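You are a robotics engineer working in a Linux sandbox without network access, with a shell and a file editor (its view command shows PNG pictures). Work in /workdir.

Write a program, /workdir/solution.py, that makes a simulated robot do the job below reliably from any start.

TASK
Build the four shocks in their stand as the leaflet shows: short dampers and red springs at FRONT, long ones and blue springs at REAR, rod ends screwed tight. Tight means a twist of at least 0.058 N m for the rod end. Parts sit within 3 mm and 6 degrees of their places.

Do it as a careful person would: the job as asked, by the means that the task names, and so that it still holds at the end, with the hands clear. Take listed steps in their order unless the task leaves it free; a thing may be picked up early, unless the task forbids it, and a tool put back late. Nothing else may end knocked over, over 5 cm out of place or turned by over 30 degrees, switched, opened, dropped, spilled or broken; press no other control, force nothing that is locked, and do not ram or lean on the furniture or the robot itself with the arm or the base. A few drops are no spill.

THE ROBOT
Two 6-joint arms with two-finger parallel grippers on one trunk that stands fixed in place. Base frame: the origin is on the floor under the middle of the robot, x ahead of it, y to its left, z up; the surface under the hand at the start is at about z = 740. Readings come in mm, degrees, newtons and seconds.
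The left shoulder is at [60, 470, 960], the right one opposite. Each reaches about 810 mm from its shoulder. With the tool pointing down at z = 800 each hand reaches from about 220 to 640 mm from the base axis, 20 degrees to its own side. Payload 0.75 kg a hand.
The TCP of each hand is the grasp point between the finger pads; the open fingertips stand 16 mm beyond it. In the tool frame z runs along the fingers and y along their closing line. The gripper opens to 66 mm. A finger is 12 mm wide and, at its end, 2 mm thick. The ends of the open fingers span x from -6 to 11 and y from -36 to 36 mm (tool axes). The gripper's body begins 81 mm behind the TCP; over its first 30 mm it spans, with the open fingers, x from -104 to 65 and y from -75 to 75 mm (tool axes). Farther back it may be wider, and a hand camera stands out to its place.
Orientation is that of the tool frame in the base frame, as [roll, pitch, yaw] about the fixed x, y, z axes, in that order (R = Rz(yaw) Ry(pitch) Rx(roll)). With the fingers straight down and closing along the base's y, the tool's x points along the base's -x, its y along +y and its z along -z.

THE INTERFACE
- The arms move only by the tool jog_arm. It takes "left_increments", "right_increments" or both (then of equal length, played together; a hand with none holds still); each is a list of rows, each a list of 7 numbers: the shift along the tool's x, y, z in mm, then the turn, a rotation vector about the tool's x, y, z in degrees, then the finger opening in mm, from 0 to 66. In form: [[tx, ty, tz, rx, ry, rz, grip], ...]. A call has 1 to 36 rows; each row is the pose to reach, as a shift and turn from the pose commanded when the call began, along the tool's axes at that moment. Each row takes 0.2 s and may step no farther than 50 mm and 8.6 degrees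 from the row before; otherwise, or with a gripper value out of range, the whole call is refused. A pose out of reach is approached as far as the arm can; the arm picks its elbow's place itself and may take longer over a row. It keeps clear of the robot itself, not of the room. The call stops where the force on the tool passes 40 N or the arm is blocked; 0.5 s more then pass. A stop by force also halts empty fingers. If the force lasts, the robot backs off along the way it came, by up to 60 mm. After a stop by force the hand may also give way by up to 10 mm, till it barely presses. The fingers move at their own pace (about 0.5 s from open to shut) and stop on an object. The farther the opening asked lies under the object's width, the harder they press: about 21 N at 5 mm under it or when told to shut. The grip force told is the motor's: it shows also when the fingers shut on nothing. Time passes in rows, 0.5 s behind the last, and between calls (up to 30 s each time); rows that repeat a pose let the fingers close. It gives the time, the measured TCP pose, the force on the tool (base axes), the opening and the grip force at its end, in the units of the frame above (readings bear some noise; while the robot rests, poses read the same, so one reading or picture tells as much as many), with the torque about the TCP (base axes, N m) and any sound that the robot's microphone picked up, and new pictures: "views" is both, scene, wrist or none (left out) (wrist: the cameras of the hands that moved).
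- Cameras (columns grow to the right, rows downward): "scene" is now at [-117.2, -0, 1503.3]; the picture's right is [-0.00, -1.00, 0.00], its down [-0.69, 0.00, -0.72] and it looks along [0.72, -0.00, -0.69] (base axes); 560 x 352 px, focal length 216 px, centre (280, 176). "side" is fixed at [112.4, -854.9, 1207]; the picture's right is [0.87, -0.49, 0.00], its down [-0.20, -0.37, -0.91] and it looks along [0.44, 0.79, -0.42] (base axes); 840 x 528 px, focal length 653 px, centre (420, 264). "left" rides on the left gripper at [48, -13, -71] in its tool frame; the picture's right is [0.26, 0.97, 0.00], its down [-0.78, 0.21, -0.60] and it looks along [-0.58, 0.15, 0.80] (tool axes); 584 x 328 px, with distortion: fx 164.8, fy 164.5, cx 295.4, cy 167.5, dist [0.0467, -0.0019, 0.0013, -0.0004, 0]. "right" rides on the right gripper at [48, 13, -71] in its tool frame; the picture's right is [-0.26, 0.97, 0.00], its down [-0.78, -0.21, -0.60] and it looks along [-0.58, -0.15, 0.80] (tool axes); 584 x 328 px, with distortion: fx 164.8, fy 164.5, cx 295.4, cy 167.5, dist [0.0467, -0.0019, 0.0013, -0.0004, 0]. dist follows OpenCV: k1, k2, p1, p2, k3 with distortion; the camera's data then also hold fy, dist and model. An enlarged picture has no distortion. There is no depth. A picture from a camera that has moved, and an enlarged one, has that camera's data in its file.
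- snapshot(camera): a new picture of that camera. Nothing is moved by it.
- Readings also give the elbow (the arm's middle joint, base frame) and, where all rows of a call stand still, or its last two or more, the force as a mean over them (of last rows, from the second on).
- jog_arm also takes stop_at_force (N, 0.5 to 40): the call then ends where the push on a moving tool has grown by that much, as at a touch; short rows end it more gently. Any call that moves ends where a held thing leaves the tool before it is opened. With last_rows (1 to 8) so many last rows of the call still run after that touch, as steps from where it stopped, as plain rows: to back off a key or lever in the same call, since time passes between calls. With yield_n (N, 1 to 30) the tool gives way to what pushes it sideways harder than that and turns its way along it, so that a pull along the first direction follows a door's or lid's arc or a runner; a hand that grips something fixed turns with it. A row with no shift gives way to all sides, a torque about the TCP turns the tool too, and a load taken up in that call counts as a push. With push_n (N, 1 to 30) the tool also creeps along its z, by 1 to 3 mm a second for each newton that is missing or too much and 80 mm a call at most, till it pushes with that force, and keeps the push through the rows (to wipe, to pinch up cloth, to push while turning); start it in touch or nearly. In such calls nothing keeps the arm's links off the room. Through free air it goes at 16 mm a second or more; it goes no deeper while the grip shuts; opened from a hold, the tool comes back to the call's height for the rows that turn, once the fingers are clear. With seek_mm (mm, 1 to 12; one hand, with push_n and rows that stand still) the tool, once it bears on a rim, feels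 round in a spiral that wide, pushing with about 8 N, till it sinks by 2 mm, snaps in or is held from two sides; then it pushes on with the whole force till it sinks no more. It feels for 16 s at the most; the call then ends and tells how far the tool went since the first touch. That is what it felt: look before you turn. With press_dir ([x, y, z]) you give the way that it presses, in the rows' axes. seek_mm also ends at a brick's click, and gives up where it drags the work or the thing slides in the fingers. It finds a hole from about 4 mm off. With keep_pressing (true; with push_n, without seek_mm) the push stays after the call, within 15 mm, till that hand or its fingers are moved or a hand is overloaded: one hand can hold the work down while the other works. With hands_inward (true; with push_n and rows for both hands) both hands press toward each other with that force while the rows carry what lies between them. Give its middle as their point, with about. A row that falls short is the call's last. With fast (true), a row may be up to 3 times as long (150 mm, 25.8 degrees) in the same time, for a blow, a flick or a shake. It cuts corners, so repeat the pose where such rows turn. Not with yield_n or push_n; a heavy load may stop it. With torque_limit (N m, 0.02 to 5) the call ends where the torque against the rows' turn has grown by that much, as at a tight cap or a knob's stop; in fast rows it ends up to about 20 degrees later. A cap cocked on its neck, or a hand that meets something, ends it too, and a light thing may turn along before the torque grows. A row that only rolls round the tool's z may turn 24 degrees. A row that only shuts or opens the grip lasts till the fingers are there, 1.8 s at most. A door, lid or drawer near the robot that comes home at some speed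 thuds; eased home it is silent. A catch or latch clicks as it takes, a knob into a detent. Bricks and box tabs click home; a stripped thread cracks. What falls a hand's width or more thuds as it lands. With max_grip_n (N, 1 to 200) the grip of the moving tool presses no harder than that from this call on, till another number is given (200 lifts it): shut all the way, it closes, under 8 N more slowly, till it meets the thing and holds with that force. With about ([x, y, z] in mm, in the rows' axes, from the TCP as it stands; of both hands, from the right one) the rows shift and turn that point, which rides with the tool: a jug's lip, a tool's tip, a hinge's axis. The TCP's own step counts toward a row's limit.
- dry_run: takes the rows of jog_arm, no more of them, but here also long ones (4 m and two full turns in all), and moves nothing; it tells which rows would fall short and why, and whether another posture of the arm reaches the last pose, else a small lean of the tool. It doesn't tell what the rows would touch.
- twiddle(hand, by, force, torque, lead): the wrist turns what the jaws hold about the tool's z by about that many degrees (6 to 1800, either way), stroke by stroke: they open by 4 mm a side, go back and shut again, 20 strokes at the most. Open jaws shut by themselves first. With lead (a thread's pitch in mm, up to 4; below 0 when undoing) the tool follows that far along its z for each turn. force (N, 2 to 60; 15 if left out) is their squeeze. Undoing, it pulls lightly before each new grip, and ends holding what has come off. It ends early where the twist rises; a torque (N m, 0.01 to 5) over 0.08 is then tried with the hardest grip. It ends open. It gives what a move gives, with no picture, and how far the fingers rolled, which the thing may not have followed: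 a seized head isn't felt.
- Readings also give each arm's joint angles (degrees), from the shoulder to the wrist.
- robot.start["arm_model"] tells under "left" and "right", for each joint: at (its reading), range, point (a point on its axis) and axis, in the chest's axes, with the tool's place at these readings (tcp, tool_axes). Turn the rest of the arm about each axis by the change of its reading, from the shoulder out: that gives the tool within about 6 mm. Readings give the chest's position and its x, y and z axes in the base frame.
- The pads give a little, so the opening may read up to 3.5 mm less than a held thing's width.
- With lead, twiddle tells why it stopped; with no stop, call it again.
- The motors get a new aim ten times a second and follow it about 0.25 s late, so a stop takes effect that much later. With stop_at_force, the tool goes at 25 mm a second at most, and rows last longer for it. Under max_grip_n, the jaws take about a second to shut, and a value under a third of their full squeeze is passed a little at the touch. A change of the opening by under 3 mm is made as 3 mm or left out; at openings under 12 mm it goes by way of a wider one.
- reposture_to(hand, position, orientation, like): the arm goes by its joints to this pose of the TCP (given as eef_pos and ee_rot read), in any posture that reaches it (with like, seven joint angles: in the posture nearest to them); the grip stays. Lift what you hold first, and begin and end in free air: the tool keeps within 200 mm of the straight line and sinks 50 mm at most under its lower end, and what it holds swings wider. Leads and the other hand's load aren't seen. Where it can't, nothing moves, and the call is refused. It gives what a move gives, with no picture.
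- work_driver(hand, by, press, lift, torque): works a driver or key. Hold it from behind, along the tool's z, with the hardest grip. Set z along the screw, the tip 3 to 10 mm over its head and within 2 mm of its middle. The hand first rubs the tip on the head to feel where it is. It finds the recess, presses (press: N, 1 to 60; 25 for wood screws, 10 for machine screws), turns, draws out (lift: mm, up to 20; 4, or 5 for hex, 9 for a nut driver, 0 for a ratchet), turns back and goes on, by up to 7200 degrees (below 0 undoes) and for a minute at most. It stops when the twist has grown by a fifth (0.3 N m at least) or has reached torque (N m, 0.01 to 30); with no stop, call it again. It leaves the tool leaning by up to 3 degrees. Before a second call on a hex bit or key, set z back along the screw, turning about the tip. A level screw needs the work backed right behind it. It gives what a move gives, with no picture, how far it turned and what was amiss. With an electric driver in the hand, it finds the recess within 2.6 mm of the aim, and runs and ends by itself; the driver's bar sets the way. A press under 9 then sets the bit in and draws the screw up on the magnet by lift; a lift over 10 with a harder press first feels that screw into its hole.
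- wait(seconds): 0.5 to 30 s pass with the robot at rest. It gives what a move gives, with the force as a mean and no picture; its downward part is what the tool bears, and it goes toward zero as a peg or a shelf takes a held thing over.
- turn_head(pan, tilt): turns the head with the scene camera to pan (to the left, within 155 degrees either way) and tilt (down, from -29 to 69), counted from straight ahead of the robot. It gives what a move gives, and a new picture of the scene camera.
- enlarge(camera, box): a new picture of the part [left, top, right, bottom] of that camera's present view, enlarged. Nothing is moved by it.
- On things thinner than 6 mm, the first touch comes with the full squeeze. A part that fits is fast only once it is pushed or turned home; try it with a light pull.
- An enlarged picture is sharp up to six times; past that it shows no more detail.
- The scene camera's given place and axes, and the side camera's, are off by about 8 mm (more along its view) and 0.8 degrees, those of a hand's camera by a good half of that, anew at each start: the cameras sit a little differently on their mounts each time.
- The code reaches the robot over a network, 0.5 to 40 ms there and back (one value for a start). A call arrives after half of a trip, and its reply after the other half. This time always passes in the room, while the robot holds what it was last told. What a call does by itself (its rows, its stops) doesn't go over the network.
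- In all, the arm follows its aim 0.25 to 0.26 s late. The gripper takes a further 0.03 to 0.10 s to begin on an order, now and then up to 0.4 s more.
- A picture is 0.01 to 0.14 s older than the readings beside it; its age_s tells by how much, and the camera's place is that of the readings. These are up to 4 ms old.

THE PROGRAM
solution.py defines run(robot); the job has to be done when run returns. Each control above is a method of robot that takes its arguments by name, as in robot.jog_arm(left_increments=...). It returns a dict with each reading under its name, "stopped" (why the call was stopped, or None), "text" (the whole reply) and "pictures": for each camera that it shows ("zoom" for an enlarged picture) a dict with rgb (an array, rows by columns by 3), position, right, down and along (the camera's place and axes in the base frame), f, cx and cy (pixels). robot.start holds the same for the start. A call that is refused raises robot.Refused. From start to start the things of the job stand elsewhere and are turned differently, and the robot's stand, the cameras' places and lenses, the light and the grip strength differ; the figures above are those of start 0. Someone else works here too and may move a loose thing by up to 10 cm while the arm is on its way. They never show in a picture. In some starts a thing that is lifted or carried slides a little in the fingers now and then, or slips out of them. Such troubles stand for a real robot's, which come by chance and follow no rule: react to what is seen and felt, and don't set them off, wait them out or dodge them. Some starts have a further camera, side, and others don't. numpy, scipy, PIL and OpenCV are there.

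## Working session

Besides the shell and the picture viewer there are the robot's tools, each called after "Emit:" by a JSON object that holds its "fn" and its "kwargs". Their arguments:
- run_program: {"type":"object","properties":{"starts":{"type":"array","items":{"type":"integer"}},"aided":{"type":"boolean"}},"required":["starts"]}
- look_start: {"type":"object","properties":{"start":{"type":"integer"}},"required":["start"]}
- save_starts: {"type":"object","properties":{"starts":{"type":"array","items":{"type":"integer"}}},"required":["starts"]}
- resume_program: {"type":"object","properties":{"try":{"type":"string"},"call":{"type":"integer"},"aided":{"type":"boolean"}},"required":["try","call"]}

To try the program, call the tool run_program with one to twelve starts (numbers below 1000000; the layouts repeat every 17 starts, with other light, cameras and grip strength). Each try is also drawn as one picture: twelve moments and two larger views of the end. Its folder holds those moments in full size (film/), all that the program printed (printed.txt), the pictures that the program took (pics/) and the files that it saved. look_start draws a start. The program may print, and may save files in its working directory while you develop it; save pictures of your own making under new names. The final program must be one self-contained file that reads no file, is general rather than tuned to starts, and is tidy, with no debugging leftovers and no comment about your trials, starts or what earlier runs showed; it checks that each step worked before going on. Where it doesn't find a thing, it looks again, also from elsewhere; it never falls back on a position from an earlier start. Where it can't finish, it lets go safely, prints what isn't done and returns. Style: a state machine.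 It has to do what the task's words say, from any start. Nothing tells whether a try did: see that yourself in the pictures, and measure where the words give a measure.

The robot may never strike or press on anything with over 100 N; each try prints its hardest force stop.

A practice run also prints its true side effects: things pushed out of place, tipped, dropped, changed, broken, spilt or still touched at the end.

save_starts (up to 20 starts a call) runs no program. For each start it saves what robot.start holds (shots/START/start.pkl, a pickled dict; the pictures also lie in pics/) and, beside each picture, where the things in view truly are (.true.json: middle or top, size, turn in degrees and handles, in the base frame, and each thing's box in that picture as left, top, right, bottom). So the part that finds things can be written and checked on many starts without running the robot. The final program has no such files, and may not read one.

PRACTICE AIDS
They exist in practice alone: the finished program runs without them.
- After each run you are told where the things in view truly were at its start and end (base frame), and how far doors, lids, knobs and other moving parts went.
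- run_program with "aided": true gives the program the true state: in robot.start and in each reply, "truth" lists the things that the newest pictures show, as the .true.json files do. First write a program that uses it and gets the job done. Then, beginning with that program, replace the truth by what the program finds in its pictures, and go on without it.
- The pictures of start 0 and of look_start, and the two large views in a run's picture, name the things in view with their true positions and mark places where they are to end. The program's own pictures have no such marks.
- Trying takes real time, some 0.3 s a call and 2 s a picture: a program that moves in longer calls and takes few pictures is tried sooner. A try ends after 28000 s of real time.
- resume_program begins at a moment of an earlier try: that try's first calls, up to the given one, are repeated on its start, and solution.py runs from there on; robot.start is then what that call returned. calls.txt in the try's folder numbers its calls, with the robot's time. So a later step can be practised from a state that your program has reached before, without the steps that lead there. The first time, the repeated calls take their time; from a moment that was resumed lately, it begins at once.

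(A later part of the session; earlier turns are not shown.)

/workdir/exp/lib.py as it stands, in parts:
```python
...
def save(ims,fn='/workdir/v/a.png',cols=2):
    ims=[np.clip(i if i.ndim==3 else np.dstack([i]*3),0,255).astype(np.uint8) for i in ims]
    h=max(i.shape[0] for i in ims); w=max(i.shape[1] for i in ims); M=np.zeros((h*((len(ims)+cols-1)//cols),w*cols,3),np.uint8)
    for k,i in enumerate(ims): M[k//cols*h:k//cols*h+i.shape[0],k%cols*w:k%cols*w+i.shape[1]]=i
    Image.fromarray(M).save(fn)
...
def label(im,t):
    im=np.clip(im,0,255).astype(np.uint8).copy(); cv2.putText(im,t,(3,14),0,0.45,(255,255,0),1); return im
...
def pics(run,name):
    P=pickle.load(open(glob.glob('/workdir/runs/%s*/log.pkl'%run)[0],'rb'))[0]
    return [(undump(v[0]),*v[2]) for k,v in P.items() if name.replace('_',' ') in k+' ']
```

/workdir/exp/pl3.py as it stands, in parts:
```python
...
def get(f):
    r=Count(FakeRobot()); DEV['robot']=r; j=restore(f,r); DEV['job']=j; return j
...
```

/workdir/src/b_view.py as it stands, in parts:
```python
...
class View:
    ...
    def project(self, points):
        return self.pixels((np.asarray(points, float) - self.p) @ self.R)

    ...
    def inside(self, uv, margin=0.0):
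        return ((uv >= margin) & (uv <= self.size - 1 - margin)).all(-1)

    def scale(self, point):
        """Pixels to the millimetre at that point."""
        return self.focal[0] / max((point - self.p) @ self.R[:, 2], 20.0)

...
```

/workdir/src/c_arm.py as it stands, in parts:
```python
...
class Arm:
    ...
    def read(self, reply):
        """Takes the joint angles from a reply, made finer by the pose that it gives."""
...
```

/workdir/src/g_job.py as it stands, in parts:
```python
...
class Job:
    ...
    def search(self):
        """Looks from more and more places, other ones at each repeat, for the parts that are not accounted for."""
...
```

```bash
cd /workdir; cat exp/lib.py; sed -n 1,30p exp/pl3.py; cat dev/hooks.py; ls runs/089_start167 | head -20 | tr '\n' ' '
```

```text
import glob,json,sys,pickle,os
import numpy as np
from PIL import Image
np.set_printoptions(precision=2,suppress=True,linewidth=200)
exec(''.join(open(f).read() for f in sorted(glob.glob('/workdir/src/*.py'))))
exec(open('/workdir/dev/hooks.py').read().replace("open('notes.txt','a').write(NOTES[-1]+'\\n')",'print(NOTES[-1])').replace('precision=1','precision=2'))
def loadpic(f):
    p=json.load(open(f[:-4]+'.json')); p['rgb']=np.array(Image.open(f).convert('RGB')); return p
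def save(ims,fn='/workdir/v/a.png',cols=2):
    ims=[np.clip(i if i.ndim==3 else np.dstack([i]*3),0,255).astype(np.uint8) for i in ims]
    h=max(i.shape[0] for i in ims); w=max(i.shape[1] for i in ims); M=np.zeros((h*((len(ims)+cols-1)//cols),w*cols,3),np.uint8)
    for k,i in enumerate(ims): M[k//cols*h:k//cols*h+i.shape[0],k%cols*w:k%cols*w+i.shape[1]]=i
    Image.fromarray(M).save(fn)
def undump(d):
    if d['rgb'].ndim==1: d=dict(d,rgb=cv2.imdecode(d['rgb'],1),blocked=cv2.imdecode(d['blocked'],0))
    v=View.__new__(View); v.__dict__.update(d); v.rgb=v.rgb.astype(np.float32); v.maps={}
    v.blocked=(255*(d['blocked']>.5)).astype(np.uint8) if 'blocked' in d else np.zeros(v.rgb.shape[:2],np.uint8)
    if v.rgb.shape[1]>600: v.rgb=v.rgb.astype(np.uint8)
    if 'demand' not in d: v.demand=0.62 if v.rgb.shape[1]>600 else 0.25
    if 'mat' not in d: v.mat=np.array([125,152,122.])
    return v
def label(im,t):
    im=np.clip(im,0,255).astype(np.uint8).copy(); cv2.putText(im,t,(3,14),0,0.45,(255,255,0),1); return im
def rectify(v,foot,axis,w,z0,z1,s=12,gain=1.0):
    side=unit(np.cross(foot+axis*(z0+z1)/2-v.p,axis)); us=np.arange(-w,w,1/s); zs=np.arange(z1,z0,-1/s)
    I=np.clip(255*(np.clip(sample(v.rgb,v.project(foot+us[None,:,None]*side+zs[:,None,None]*axis)),0,255)/255)**gain,0,255).astype(np.uint8).copy()
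    for z in range(int(z0)+1,int(z1)):
        r=int((z1-z)*s); cv2.line(I,(0,r),(16 if z%5==0 else 7,r),(255,255,0))
        if z%5==0: cv2.putText(I,str(z),(18,r+4),0,.4,(255,255,0)); I[r,45::6]=(255,0,0)
    for u in range(-int(w),int(w)):
        c=int((u+w)*s); cv2.line(I,(c,0),(c,16 if u%5==0 else 7),(255,255,0))
        if u%5==0: I[::6,c]=(255,0,0)
    return I
def topview(v,c,hx,hy,z,s=4,step=10):
    xs=np.arange(c[0]+hx,c[0]-hx,-1/s); ys=np.arange(c[1]+hy,c[1]-hy,-1/s)
    I=np.clip(sample(v.rgb,v.project(stack(xs[:,None],ys[None],z))),0,255).astype(np.uint8).copy()
    for x in range(int(c[0]-hx)//step*step+step,int(c[0]+hx),step): r=int((c[0]+hx-x)*s); I[r,30::5]=(255,255,0); cv2.putText(I,str(x),(0,r+4),0,.35,(255,255,0))
    for y in range(int(c[1]-hy)//step*step+step,int(c[1]+hy),step): r=int((c[1]+hy-y)*s); I[14::5,r]=(255,255,0); cv2.putText(I,str(y),(r-10,10),0,.3,(255,255,0))
    return I
def overlay(v,shape,p,R,t='',flip=True):
    I=np.clip(v.rgb+v.blocked[...,None]*[0,0,.2],0,255).astype(np.uint8).copy(); pts,n=outline(v,shape,p,R)
    for u in v.project(pts@R.T+p): cv2.circle(I,tuple(np.clip(u*16,-1e6,1e6).astype(int).tolist()),10,(255,0,255),-1,cv2.LINE_AA,4)
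    return label(I[::-1,::-1] if flip else I,t)
def show(run,sel=None,cols=4,sc=0.7,fn='/workdir/v/a.png',gain=1.0):
    PICS=pickle.load(open(glob.glob('/workdir/runs/%s*/log.pkl'%run)[0],'rb'))[0]; ims=[]
    for i,(k,(d,pts,*_)) in enumerate(PICS.items()):
        if sel is not None and not any(s==i or isinstance(s,str) and s.replace('_',' ') in k+' ' for s in sel): continue
        v=undump(d); I=np.clip(255*(v.rgb/255)**gain+v.blocked[...,None]*[0,0,.12],0,255).astype(np.uint8).copy()
        if pts is not None:
            for u in v.project(pts): cv2.circle(I,tuple(np.clip(u*16,-1e6,1e6).astype(int).tolist()),12,(255,0,255),-1,cv2.LINE_AA,4)
        ims.append(label(cv2.resize(I[::-1,::-1] if I.shape[1]==584 else I,None,fx=sc,fy=sc,interpolation=cv2.INTER_AREA),k))
    save(ims,fn,cols)
class FakeRobot:
    def __init__(s,n=0): s.start=pickle.load(open('/workdir/shots/%d/start.pkl'%n,'rb')); s.Refused=Exception
def table(c,tilts,lo=-90,hi=90):
    m=(SPINS>=lo)&(SPINS<=hi); print('   ',' '.join('%3d'%x for x in SPINS[m]))
    for t,r in zip(tilts,c): print('%3d'%t,' '.join('  .' if x>=NEVER else '%3d'%x for x in r[m]))
def pano(n,ks=(0,)):
    o=pickle.load(open(sorted(glob.glob('/workdir/runs/*_start%d/pano.pkl'%n))[-1],'rb')); return [undump(o[s,k]) for k in ks for s in('left','right')],o['cal']
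def cmap(v):
    C=dict(black=(255,0,255),white=(255,255,255),red=(255,0,0),blue=(0,80,255),wood=(200,150,0),mat=(0,70,0))
    return sum(v.colour(k)[...,None]/255*np.array(c) for k,c in C.items())
def things(n): return json.load(open('/workdir/shots/%d/pics/000_scene.true.json'%(n%17)))['things']
def compare(B,n):
    out=[]; left=list(B.loose)
    for t in things(n):
        c=np.array(t['centre'])-[0,0,740]; nm=t['name'].replace('spring cup','cup'); cand=[p for p in left if str(p)==nm]
        p=min(cand,key=lambda p:norm(p.at(p.height/2)-c),default=None)
        if p is None or norm(p.at(p.height/2)-c)>15: out.append('MISSING %s %s'%(nm,c)); continue
        left.remove(p); tilt=angle(p.R[:,2],Z); e=p.at(p.height/2)-c
        if abs(e[2])>2.5 or abs(tilt-t['tilt'])>6.5 or norm(e)>9: out.append('%s %s err %s tilt %.0f/%d'%(nm,c,e.round(),tilt,t['tilt']))
        elif nm=='rod end' and tilt<10 and abs(wrap(atan2(p.R[1,0],p.R[0,0])-t['yaw']-90,180))>12: out.append('yaw %s %.0f'%(c,wrap(atan2(p.R[1,0],p.R[0,0])-t['yaw']-90,180)))
    return out+['EXTRA %s %s'%(p,p.p.round()) for p in left]
def wides(n):
    o=pickle.load(open(sorted(glob.glob('/workdir/runs/*_start%d/pano.pkl'%n))[-1],'rb')); return [undump(o[s,k,'w']) for k in (0,1,2) for s in('left','right')]
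def load(run,h):
    r=Count(FakeRobot()); DEV['robot']=r; j=restore(glob.glob('/workdir/runs/%s*/ck%d.pkl'%(run,h))[0],r); DEV['job']=j; return j
def pics(run,name):
    P=pickle.load(open(glob.glob('/workdir/runs/%s*/log.pkl'%run)[0],'rb'))[0]
    return [(undump(v[0]),*v[2]) for k,v in P.items() if name.replace('_',' ') in k+' ']
exec(open('/workdir/exp/lib.py').read())
def firsts():
    out={}
    for f in sorted(glob.glob('/workdir/runs/0[5-7]*_start*/ck1.pkl')):
        n=int(f.split('start')[1].split('/')[0]); out[n%17]=f
    return out
def get(f):
    r=Count(FakeRobot()); DEV['robot']=r; j=restore(f,r); DEV['job']=j; return j
if __name__=='__main__':
  for n,f in sorted(firsts().items()):
    B=get(f).bench; b=B.boards
    print(n,'stand',B.stand[0][:2].round(),'leaf',B.leaflet[0].middle[:2].round(),B.leaflet[0].yaw,' '.join('%s %s %.0f'%('rack' if t==22 else 'board',s.middle[:2].round(),s.yaw) for t,s in sorted(b.items())),len(B.loose))
  for k in ('spring','cup'):
    P=np.array([p.p[:2] for f in firsts().values() for p in get(f).bench.loose if p.kind==k]); print(k,P.min(0),P.max(0),np.percentile(P,[10,50,90],axis=0).T)


import pickle,time,os,sys,traceback,zlib
np.set_printoptions(precision=1,suppress=True,linewidth=200)
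NOTES=[]; PICS={}; TRACE=[]; STROKES=[]; DEV={}
def _f(x):
    if isinstance(x,(float,np.floating)): return '%.2f'%x if abs(x)<1 else '%.1f'%x
    if isinstance(x,np.ndarray): return '('+','.join('%.1f'%v for v in x.ravel())+')'
    return str(x)
def note(*a):
    NOTES.append(' '.join(map(_f,a))); open('notes.txt','a').write(NOTES[-1]+'\n')
def trace(x): TRACE.append(x)
def traced():
    t=[x for x in TRACE if x[2]<2.5][:1]+TRACE[-1:]; n=len(TRACE); TRACE.clear(); return '%d:'%n+''.join(map(_f,t))
def roll(A): return np.array(A.reply[A.side+'_wrist_torque'])@A.forward(A.q)[1][:,2]
TW=[]
def twisted(A,t):
    if len(t)>1: TW.append('['+'/'.join('%d'%round(100*x) for x in t)+']')
    elif DEV.get('lastn')!=DEV['robot'].n: TW.append('%d'%round(100*t[0]))
    DEV['lastn']=DEV['robot'].n
def stroked(A,start,now,error,gap,stopped): STROKES.append('%.0f>%.0f e%.1f g%.1f/%.1f t%s%s'%(start,now,error,gap,A.gap,','.join(TW),' MET' if stopped else '')); TW.clear()
def near(d):
    if d<75: note('NEAR',d,[x.name for x in traceback.extract_stack()[-6:-2]])
def strokes():
    t='\n   '+' | '.join(STROKES); STROKES.clear(); return t
def dump(v):
    return dict(v.__dict__,rgb=cv2.imencode('.jpg',np.clip(v.rgb,0,255).astype(np.uint8),[1,96,cv2.IMWRITE_JPEG_SAMPLING_FACTOR,cv2.IMWRITE_JPEG_SAMPLING_FACTOR_444])[1],blocked=cv2.imencode('.png',(v.blocked>127).astype(np.uint8))[1],maps={})
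def keep(name,v,shape=None,p=None,R=None):
    PICS['%d h%d %s'%(len(PICS),DEV['job'].hops,name)]=(dump(v),None if shape is None else outline(v,shape,p,R)[0]@R.T+p,(p,R))
def shot(job,views):
    for v in views: keep('pano',v)
    note('  parts',' '.join('%s%s(%d,%d,%d)'%(short(p),'' if p.upright() else '_',*p.at(p.height/2)) for p in job.bench.loose))
def short(p):
    c={'damper':'d','spring':'s','cup':'c','rod end':'e'}[p.kind]; return c.upper() if p.long else c
def describe(h):
    f=lambda R:'%d/%d'%(round(azimuth(R)),round(atan2(-R[2,0],-R[2,2])))
    return '%s%s(%d,%d) %s %s>%s%s c%.0f @%d'%(short(h.part),'' if h.part.upright() else '_',*h.part.at(h.part.waist)[:2],h.arm.side[0].upper()+'N'*isinstance(h,Nudge)+('P%d%+d'%(h.pinch,h.aside) if h.pinch else ''),f(h.part.R@h.grasp),f(h.goal.R@h.grasp),'#%d'%h.slot if h.slot is not None else '(%d,%d)'%tuple(h.goal.at(h.goal.waist)[:2])+'_'*(not h.goal.upright()),h.cost,DEV['robot'].n)
class Count:
    def __init__(s,robot,n=0): s.r=robot; s.n=n; s.start=robot.start; s.Refused=robot.Refused
    def __getattr__(s,k):
        f=getattr(s.__dict__['r'],k)
        def g(**a):
            s.n+=1; r=f(**a)
            if r.get('stopped'): note('STOPPED',s.n,str(r['stopped'])[:150],[x.name for x in traceback.extract_stack()[-7:-1]])
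            for l in r.get('text','').split('\n'):
                if l.lower().startswith(('sound','heard')) or 'sound' in l.split(':')[0]: note('SOUND',s.n,l[:100],[x.name for x in traceback.extract_stack()[-5:-1]])
            return r
        return g
def checkpoint(job):
    robot=DEV['robot']
    class Pk(pickle.Pickler):
        def persistent_id(s,o): return 'robot' if o is robot else o.__name__ if isinstance(o,type) and globals().get(o.__name__) is o and o.__module__==Count.__module__ else None
    for A in job.arms: A.reply={k:v for k,v in A.reply.items() if k!='pictures'}
    with open('ck%d.pkl'%(job.hops+1),'wb') as f: Pk(f).dump((robot.n,job))
def restore(path,robot):
    class Up(pickle.Unpickler):
        def persistent_load(s,k): return robot if k=='robot' else globals()[k]
    robot.n,obj=Up(open(path,'rb')).load()
    if not hasattr(obj,"askew"): obj.askew=[False]*4
    if not hasattr(obj,"threads"): obj.threads=[Thread() for _ in range(4)]
    for A in obj.arms: A.force=getattr(A,'force',200.0)
    return obj
RESUME=None; UNTIL=999
_choose=Job.choose
def _ch(self):
    if self.hops>=UNTIL: checkpoint(self); return self.finish
    return _choose(self)
_ch.__name__='choose'; Job.choose=_ch
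def run(robot):
    robot=DEV['robot']=Count(robot); t=time.time()
    try:
        job=DEV['job']=restore(RESUME,robot) if RESUME else Job(robot)
        job.run(job.choose if RESUME else job.calibrate)
    except Exception: note('CRASH',traceback.format_exc()[-700:])
    finally:
        pickle.dump((PICS,DEV.get('tw',[])),open('log.pkl','wb'))
        print('hops',DEV['job'].hops,'calls',robot.n,'%.0f s cpu %.0f mem %d'%(time.time()-t,time.process_time(),__import__('resource').getrusage(0).ru_maxrss/1024),[n[8:90] for n in NOTES if n.startswith('TROUBLE')][:6],[n[:110] for n in NOTES if n.startswith(('STOPPED','SOUND'))][:4],[n for n in NOTES if n.startswith('CRASH')])
calls.txt ck1.pkl ck10.pkl ck11.pkl ck12.pkl ck13.pkl ck14.pkl ck15.pkl ck16.pkl ck17.pkl ck18.pkl ck19.pkl ck2.pkl ck20.pkl ck21.pkl ck22.pkl ck23.pkl ck24.pkl ck25.pkl ck26.pkl 
```

```bash
cd /workdir; cat src/d_parts.py
```

```text
# ---------------------------------------------------------------- the parts and the gripper

def ring(radius, z, count=32):
    a = np.arange(count) * 360.0 / count
    return stack(radius * cos(a), radius * sin(a), z)


def lathe(*profile):
    """Corner points of a convex turned piece with these (radius, height) steps."""
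    return np.concatenate([ring(radius, z) for radius, z in profile])


def eye(z, *profile):
    """A turned piece on edge at that height, with its bore along x."""
    return lathe(*profile)[:, ::-1] + z * Z


def patch(half_x, half_y, y):
    return np.array([[sx * half_x, y + sy * half_y, 0.0] for sx in (-1, 1) for sy in (-1, 1)])


def block(xs, ys, zs, step):
    """Points over the surface of a box."""
    axes = [np.linspace(low, high, int((high - low) / step) + 2) for low, high in (xs, ys, zs)]
    points = np.stack(np.meshgrid(*axes), -1).reshape(-1, 3)
    return points[((points == points.min(0)) | (points == points.max(0))).any(1)]


PAD = np.array([2.7, 0.0, 11.0])    # middle of the fingertips' pads in the tool frame
FINGER = np.array([[-68, -30, 26, 5, 31], [-40, -27, 26, 4, 29], [-20, -18, 18, 3, 19],
                   [0, -9, 12, 1, 9], [16, -2, 8, 0, 2]], float)    # z, x from, x to, y from, y to
HAND = [((-40, 30), (-76, 76), (-108, -68)), ((-45, 28), (-32, 32), (-240, -108)),
        ((-117, -55), (-28, 28), (-152, -92)), ((36, 62), (-24, 24), (-90, -71))]
HAND_POINTS = np.concatenate([block(*box, step=24) for box in HAND])


def finger_points(gap, zs=(16, 12, 7, 1, -6, -14, -22, -31, -40, -54, -68)):
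    x0, x1, y0, y1 = (np.interp(zs, FINGER[:, 0], column) for column in FINGER.T[1:])
    finger = np.concatenate([stack(x, y + gap / 2, zs) for x in (x0, (x0 + x1) / 2, x1) for y in (y0, y1)])
    return finger, finger * [1, -1, 1]


def gripper_points(gap):
    return np.concatenate([*finger_points(gap), HAND_POINTS])


def beyond(*excess):
    """Signed distance from a box, given how far a point lies outside it along each axis."""
    excess = stack(*excess)
    return norm(np.maximum(excess, 0)) + np.minimum(excess.max(-1), 0)


def gripper_distance(points, gap):
    """How far these points, given in the tool's frame, are from the hand."""
    x, y, z = points[..., 0], np.abs(points[..., 1]), points[..., 2]
    x0, x1, y0, y1 = (np.interp(z, FINGER[:, 0], column) for column in FINGER.T[1:])
    boxes = [((x0, x1), (y0 + gap / 2, y1 + gap / 2), FINGER[[0, -1], 0])] + HAND
    return np.min([beyond(*(np.maximum(low - v, v - high) for v, (low, high) in zip((x, y, z), box))) for box in boxes], 0)


class Shape:
    """Convex pieces of one colour (None: known by edges alone), and covers that may hide some of their outline.

    On a creased shape the pieces are listed from the top down, and each also shows against those behind it.
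    """

    def __init__(self, colour, pieces, covers=(), solid=True, creased=False):
        self.colour, self.pieces, self.covers = colour, list(pieces), list(covers)
        self.solid, self.creased, self.roughness = solid, creased, 0.06 if solid else 0.3


def damper_shape(neck, tab=False):
    pieces = [lathe((9.75, 35), (9.75, neck - 8.5), (6.7, neck - 6.2)), lathe((6.7, neck - 6.2), (5.8, neck))]
    if tab:
        pieces.append(np.array([[x * sx, y * sy, z] for x, y, z in ((3.1, 3.4, 0), (3.1, 6, 3.8), (3.1, 6, 14.7))
                                for sx in (-1, 1) for sy in (-1, 1)]))
    return Shape("black", pieces, [lathe((11.5, 14.7), (11.5, 24.5)), lathe((13, 28), (13, 35))])


CUP = Shape("white", [lathe((12.5, 7.9), (7.05, 14)), lathe((12.5, 3.8), (12.5, 7.9))], creased=True)
CUP_EDGES = Shape(None, [ring(2.3, 14), ring(7.05, 14), *CUP.pieces, lathe((8.75, -0.1), (10, 3.8)), ring(8.75, -0.1)],
                  creased=True)
STAND_TOP, RACK_TOP, BOARD_TOP = 25.5, 22.0, 13.8
SLOT_PLACES = 56.0 * np.array([1.5, 0.5, -0.5, -1.5])    # along the stand, from FRONT to REAR
STAND = [Shape("red", [patch(19, 12, 56)]), Shape("blue", [patch(19, 12, -56)]),
         Shape("black", [patch(3.9, 6.4, y) for y in SLOT_PLACES])]
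ROD_END = Shape("black", [lathe((5.1, 0), (5.5, 0.4), (5.5, 9.7), (3.7, 13)),
                          eye(18, (6.1, -3.7), (7, -2.9), (7, 2.9), (6.1, 3.7))])
KINDS = ["damper", "spring", "cup", "rod end"]    # in the leaflet's order
TAB = 14.7


class Part:
    """A part with its foot at p and its axis along R's z; an eye's bore runs along R's x."""

    def __init__(self, kind, long=False, p=np.zeros(3), R=np.eye(3)):
        self.kind, self.p, self.R = kind, np.array(p, float), R
        self.round = kind in ("spring", "cup")
        self.long = long and kind in ("damper", "spring")
        self.extra = extra = 16.0 * self.long
        self.neck = neck = 73.0 + 12 * self.long
        # Outline as (radius, top) steps; height of its coloured middle; height, gap and opening of its grip.
        self.steps, self.middle, self.waist, self.gaps, self.opening = {
            "damper": ([(6.5, TAB), (13, 35), (9.75, neck), (2, 108 + extra)], 14 + neck / 2, neck - 19, (16.5, 20), 30),
            "spring": ([(12.5, 58 + extra)], 29 + extra / 2, 44 + extra, (21.5, 25.5), 36),
            "cup": ([(12.5, 9), (9.5, 14)], 9, 9.2, (21.5, 25.5), 36),
            "rod end": ([(5.5, 11), (7, 25)], 9, 18.5, (6, 14.2), 26)}[kind]
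        self.height, self.radius = self.steps[-1][1], max(self.steps)[0]
        self.shape = {"damper": damper_shape(neck), "cup": CUP, "rod end": ROD_END,
                      "spring": Shape("blue" if long else "red", [lathe((11.9, 0.3), (11.9, 57.7 + extra))], solid=False)}[kind]
        self.seat = None

    def __str__(self):
        return {"damper": ("short ", "long "), "spring": ("red ", "blue ")}.get(self.kind, [""])[self.long] + self.kind

    def detail(self, held=False):
        """The shape by which the part is measured; a standing damper's tab is hidden in its slot."""
        if self.kind == "damper" and (held or not self.upright()):
            return damper_shape(self.neck, tab=True)
        return CUP_EDGES if self.kind == "cup" else self.shape

    def moved(self, p, R):
        part = copy.copy(self)
        part.p, part.R = np.array(p, float), R
        return part

    def hull(self):
        """Sets of points round the part as it stands, one for each step of its outline."""
        bottoms = [0] + [top for _, top in self.steps]
        return [lathe((radius, bottom), (radius, top)) @ self.R.T + self.p for (radius, top), bottom in zip(self.steps, bottoms)]

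    def in_hand(self):
        return np.concatenate(self.moved(*self.seat).hull())

    def at(self, height):
        return self.p + height * self.R[:, 2]

    def ends(self):
        """The ends of the stretch by which the part is recognised."""
        return [self.at(35 * (self.kind == "damper" and self.upright())), self.at(min(self.height, self.neck))]

    def upright(self):
        return self.R[2, 2] > 0.9

    def beads(self):
        """The part as a row of balls: x, y, z and radius."""
        heights = np.linspace(4, self.height - 4, int(self.height / 8) + 1)
        return np.array([[*self.at(h), next(radius for radius, top in self.steps if top >= h)] for h in heights])

    def posts(self):
        """The part as upright posts: rows of x, y, radius and top."""
        if self.upright():
            return [[*self.at(top)[:2], radius, self.at(top)[2]] for radius, top in self.steps]
        return [[x, y, radius, z + radius] for x, y, z, radius in self.beads()]

    def distance(self, other):
        a, b = self.beads()[:, None], other.beads()
        return (norm(a[..., :3] - b[..., :3]) - a[..., 3] - b[..., 3]).min()

    def rests(self):
        """The ways in which the part may rest, the usual one first: its middle's height over the floor, and attitudes."""
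        def turned(tilt, period=360, roll=0):
            return rot_z(np.arange(0, period, 15.0)) @ rot_y(tilt) @ rot_z(roll)

        upright = np.eye(3)[None]
        return {"damper": [(self.middle - TAB, upright), (11.3, turned(95))],
                "spring": [(self.middle, upright), (12.5, turned(90))],
                "cup": [(self.middle, upright), (12.6, turned(45)), (12.5, turned(90)), (8.5, turned(130)),
                        (5.0, rot_y(180)[None])],
                "rod end": [(self.middle, turned(0, 180)), (5.1, turned(95)), (6.2, turned(85, roll=90))]}[self.kind]

    def resting(self, point, R, height=None):
        """The part with that attitude and with its middle, or that height of its axis, at the point."""
        return self.moved(point - (self.middle if height is None else height) * R[:, 2], R)

    def floor(self):
        pieces = [piece @ self.R.T + self.p for piece in ROD_END.pieces] if self.kind == "rod end" else self.hull()
        return max(np.concatenate(pieces)[:, 2].min(), 0.0)


class Slab:
    """A block on the mat; with a slope it leans back along its own x."""

    def __init__(self, middle, yaw, half, top, slope=0.0):
        self.middle, self.yaw, self.half, self.top, self.slope = middle * [1, 1, 0], yaw, half, top, slope

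    def aside(self, points):
        u, v, z = np.moveaxis((points - self.middle) @ rot_z(self.yaw), -1, 0)
        return np.maximum(np.abs(u - self.slope * z) - self.half[0], np.abs(v) - self.half[1])

    def pegs(self):
        along = heading(self.yaw + 90)
        return [self.middle + y * along + (self.top + 6) * Z for y in (-63, -21, 21, 63) if self.top == BOARD_TOP]

    def corners(self):
        return np.concatenate([patch(*self.half, 0) + z * Z for z in (0, self.top)]) @ rot_z(self.yaw).T + self.middle


class Obstacles:
    """Everything on the mat as upright posts, slabs and the tops of pegs; higher is always clearer."""

    ROOM, PEG = 12.0, 2.2
    TILES = stack(np.arange(5.0, 1000, 10)[:, None], np.arange(-795.0, 800, 10), 0)

    def __init__(self, posts, slabs, pegs=()):
        self.posts, self.slabs, self.pegs = np.array(posts, float).reshape(-1, 4), slabs, np.reshape(pegs, (-1, 3))
        self.tops = np.full(self.TILES.shape[:2], -np.inf)
        self.balls = [np.zeros((0, 4))]
        for x, y, radius, top in self.posts:
            self.balls += [stack(x, y, np.arange(top - radius, max(top - 48, 0), -6.0), radius),
                           np.c_[ring(radius, top, int(radius / 1.5)) + [x, y, 0], np.zeros(int(radius / 1.5))]]
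            low, high = (self.tile(np.array([x, y]) + sign * (radius + self.ROOM)) for sign in (-1, 1))
            area = self.tops[low[0]:high[0] + 1, low[1]:high[1] + 1]
            np.maximum(area, top, out=area)
        self.balls = np.concatenate(self.balls)
        for slab in slabs:
            self.tops = np.maximum(self.tops, np.where(slab.aside(self.TILES) < self.ROOM + 7, slab.top, -np.inf))

    def tile(self, xy):
        return np.clip((xy + [0, 800]) // 10, 0, np.array(self.tops.shape) - 1).astype(int)

    def ceiling(self):
        return self.posts[:, 3].max(initial=131.0) + 14

    def clearance(self, points, floor=0.0):
        """The least distance, up to ROOM, from each set of points to an obstacle that rises above the floor."""
        tile = self.tile(points[..., :2])
        close = points[..., 2] < self.tops[tile[..., 0], tile[..., 1]] + self.ROOM
        near, least = points[close], np.full(close.shape, self.ROOM)
        room = np.full(len(near), self.ROOM)
        for x, y, radius, top in self.posts:
            some = np.flatnonzero((np.abs(near[:, 0] - x) < radius + self.ROOM) & (np.abs(near[:, 1] - y) < radius + self.ROOM))
            room[some] = np.minimum(room[some], beyond(norm(near[some, :2] - [x, y]) - radius, near[some, 2] - top))
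        for slab in self.slabs:
            if slab.top > floor + 3:
                room = np.minimum(room, beyond(slab.aside(near), near[:, 2] - slab.top))
        least[close] = room
        return least.min(-1)

    def room(self, p, R, gap, floor=0.0):
        """The clearance of the hand at each pose; thin posts are also checked against its solid shape."""
        balls = self.balls[norm(self.balls[:, :2] - p[:, :2].mean(0)) < 220 + norm(np.ptp(p, axis=0))]
        local = (balls[:, :3] - p[:, None]) @ R
        close = (np.abs(local[..., 1]) < 95) & (np.abs(local[..., 0] + 24) < 115) & (local[..., 2] < 35)
        least = np.full(close.shape, self.ROOM)
        least[close] = gripper_distance(local[close], gap) - np.broadcast_to(balls[:, 3], close.shape)[close]
        return np.minimum(least.min(-1, initial=self.ROOM), self.clearance(gripper_points(gap) @ R.mT + p[:, None], floor))

    def peg_room(self, p, R, gap):
        """The clearance of the pegs from the fingers and from the space that these sweep as they close."""
        local = (np.r_[self.pegs - 2 * Z, self.pegs - 5 * Z] - p[:, None]) @ R
        local[..., 1] = np.maximum(np.abs(local[..., 1]), gap / 2 + 1)
        return (gripper_distance(local, gap) - self.PEG).min(-1, initial=self.ROOM)
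```

```bash
cd /workdir; cat > exp/q167.py <<'E'
exec(open('/workdir/exp/pl3.py').read().split("if __name__")[0])
j=get('/workdir/runs/089_start167/ck1.pkl'); B=j.bench
for t,s in B.boards.items(): print(t,s.middle,s.yaw,s.half)
V=[v[0] for v in pics('089_start167','h0_pano')]
print(len(V),[v.p.round() for v in V])
ims=[]
for v in V:
    uv=v.project(np.array([607,247,50.])).astype(int)
    if not v.inside(uv): continue
    x,y=uv; s=int(130*v.scale(np.array([607,247,50.])))
    I=np.pad(np.clip(v.rgb+v.blocked[...,None]*[0,0,.2],0,255),((400,400),(400,400),(0,0)))[y+400-s:y+400+s,x+400-s:x+400+s]
    ims.append(label(cv2.resize(I.astype(np.uint8),(420,420)),str(v.p.round())))
save(ims,cols=3)
E
python3 exp/q167.py
```

```text
13.8 [ 518.16 -251.6     0.  ] -15.780754089355469 [23.15 85.15]
22.0 [611.12 247.58   0.  ] -3.1798324584960938 [30.68 97.52]
10 [array([ 115., -276.,  466.]), array([126., 276., 470.]), array([ 209., -162.,  438.]), array([223., 160., 436.]), array([ 338., -471.,  407.]), array([348., 464., 410.]), array([ 276., -236.,  458.]), array([285., 235., 451.]), array([ 369., -155.,  371.]), array([381., 151., 373.])]
```

View /workdir/v/a.png

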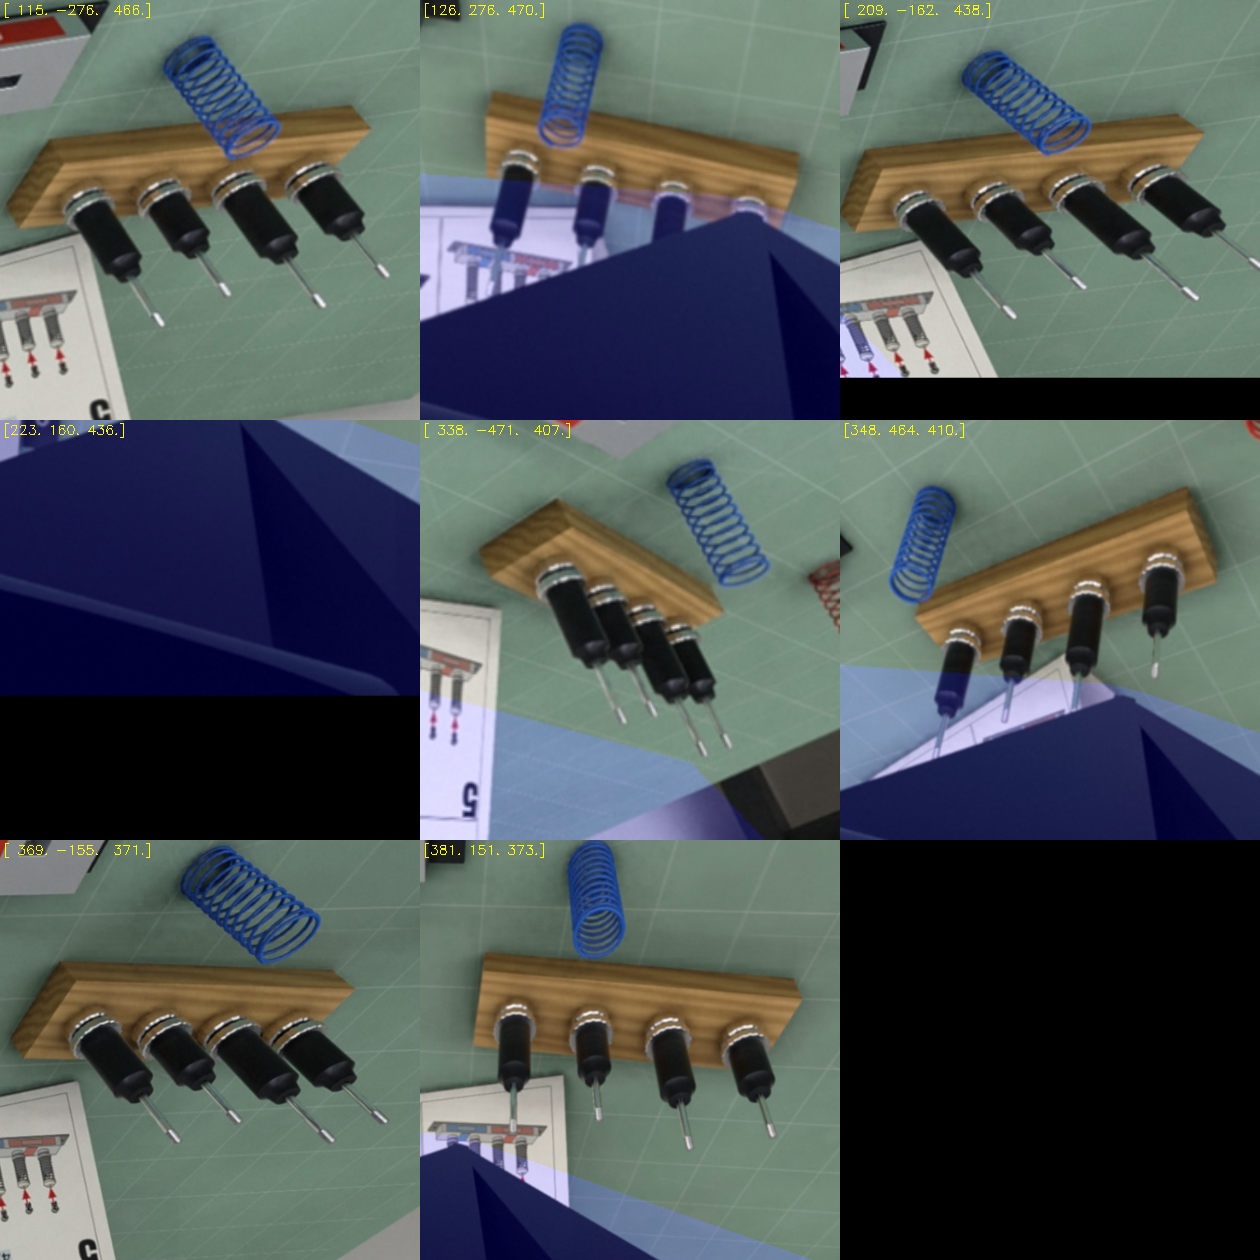

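```bash
cd /workdir; cat > exp/q167.py <<'E'
exec(open('/workdir/exp/pl3.py').read().split("if __name__")[0])
ims=[]
c=np.array([520,-220,10.])
for nm,ks in (('h0_pano',(0,2,8)),('h1_pano',(0,2,4,6,8,9))):
  V=[v[0] for v in pics('089_start167',nm)]
  for k in ks:
    v=V[k]
    uv=v.project(c).astype(int)
    if not v.inside(uv): continue
    x,y=uv; s=min(int(150*v.scale(c)),399)
    I=np.pad(np.clip(v.rgb+v.blocked[...,None]*[0,0,.2],0,255),((400,400),(400,400),(0,0)))[y+400-s:y+400+s,x+400-s:x+400+s]
    ims.append(label(cv2.resize(I.astype(np.uint8),(420,420)),nm+str(v.p.round())))
save(ims,cols=3)
E
python3 exp/q167.py; grep -E "parts " runs/089_start167/notes.txt | grep -o "e[_]*([^)]*)" | sort | uniq -c | sort -rn | head; ls runs/089_start167 | grep -v ck
```

```text
      6 e_(592,-396,4)
      6 e_(425,-136,4)
      2 e(512,-271,25)
      2 e(511,-271,25)
      1 e_(592,-395,4)
      1 e_(536,-237,18)
      1 e(535,-190,25)
      1 e(510,-271,25)
      1 e(510,-270,26)
      1 e(510,-270,25)
calls.txt
film
film.png
log.pkl
notes.txt
pics
printed.txt
solution.py
```

View /workdir/v/a.png

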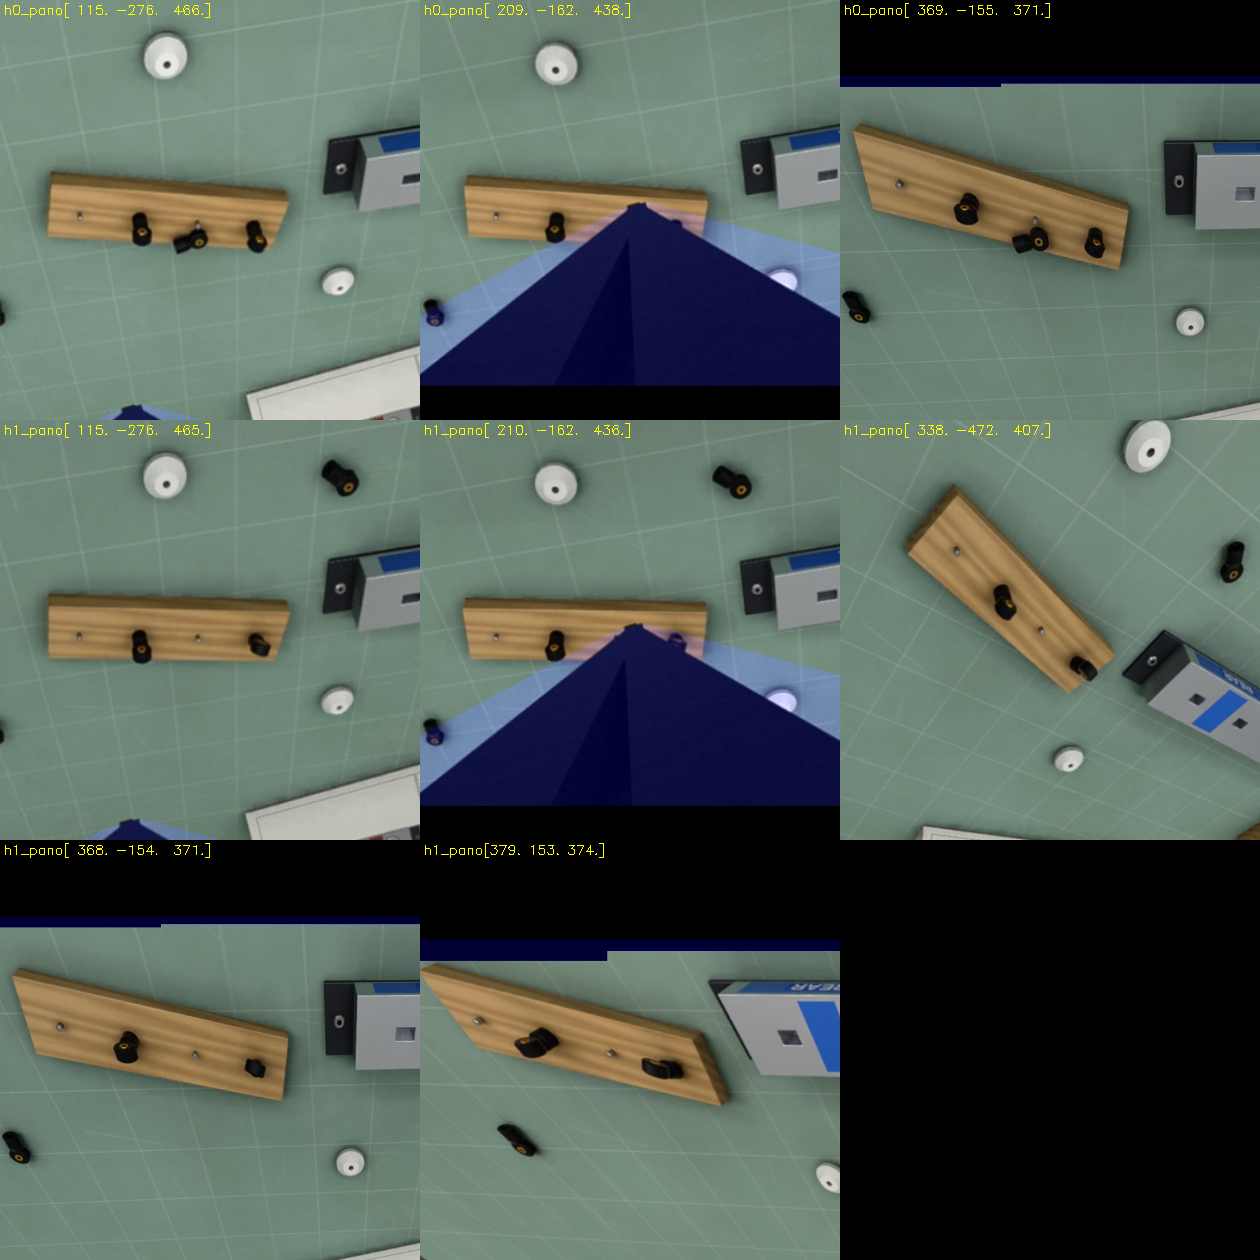

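```bash
cd /workdir; sed -n 215,262p runs/089_start167/calls.txt | cut -c1-170; ls runs/089_start167/pics | awk -F_ '$1>=217 && $1<=262' | grep png | tr '\n' ' '; python3 - <<'E'
exec(open('/workdir/exp/pl3.py').read().split("if __name__")[0])
import glob,re
fs=[f for f in sorted(glob.glob('/workdir/runs/089_start167/pics/*.png')) if 217<=int(re.search(r'/(\d+)_\w+.png',f).group(1))<=250]
save([label(np.array(Image.open(f).convert('RGB'))[::-1,::-1],f[-14:]) for f in fs[:6]],cols=2)
E
```

```text
215 159.2 s enlarge
216 164.9 s jog_arm
217 168.8 s jog_arm
218 177.9 s jog_arm
219 180.3 s jog_arm
220 180.3 s snapshot
221 180.4 s enlarge
222 182.2 s jog_arm
223 183.8 s jog_arm
224 185.3 s jog_arm
225 186.8 s jog_arm
226 188.0 s jog_arm
227 188.9 s jog_arm
228 191.4 s jog_arm
229 195.0 s jog_arm
230 195.9 s jog_arm
231 198.2 s jog_arm
232 199.2 s jog_arm
233 199.9 s jog_arm
234 200.6 s jog_arm
235 201.4 s jog_arm
236 202.1 s jog_arm
237 202.8 s jog_arm
238 203.5 s jog_arm
239 204.3 s jog_arm
240 205.0 s jog_arm
241 205.7 s jog_arm
242 206.4 s jog_arm
243 207.2 s jog_arm
244 207.9 s jog_arm
245 208.6 s jog_arm
246 209.4 s jog_arm
247 210.6 s jog_arm
248 213.1 s jog_arm
249 218.5 s jog_arm
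250 218.5 s snapshot
251 218.6 s enlarge
252 218.6 s enlarge
253 218.7 s enlarge
254 218.8 s enlarge
255 218.8 s enlarge
256 218.9 s enlarge
257 219.0 s enlarge
258 219.1 s enlarge
259 219.2 s enlarge
260 219.2 s enlarge
261 219.3 s enlarge
262 219.4 s enlarge
217_zoom.png 218_zoom.png 219_left.png 220_zoom.png 221_zoom.png 222_zoom.png 223_zoom.png 224_zoom.png 225_zoom.png 226_zoom.png 227_zoom.png 228_zoom.png 229_zoom.png 230_zoom.png 231_zoom.png 232_zoom.png 233_zoom.png 234_zoom.png 241_right.png 242_zoom.png 
```

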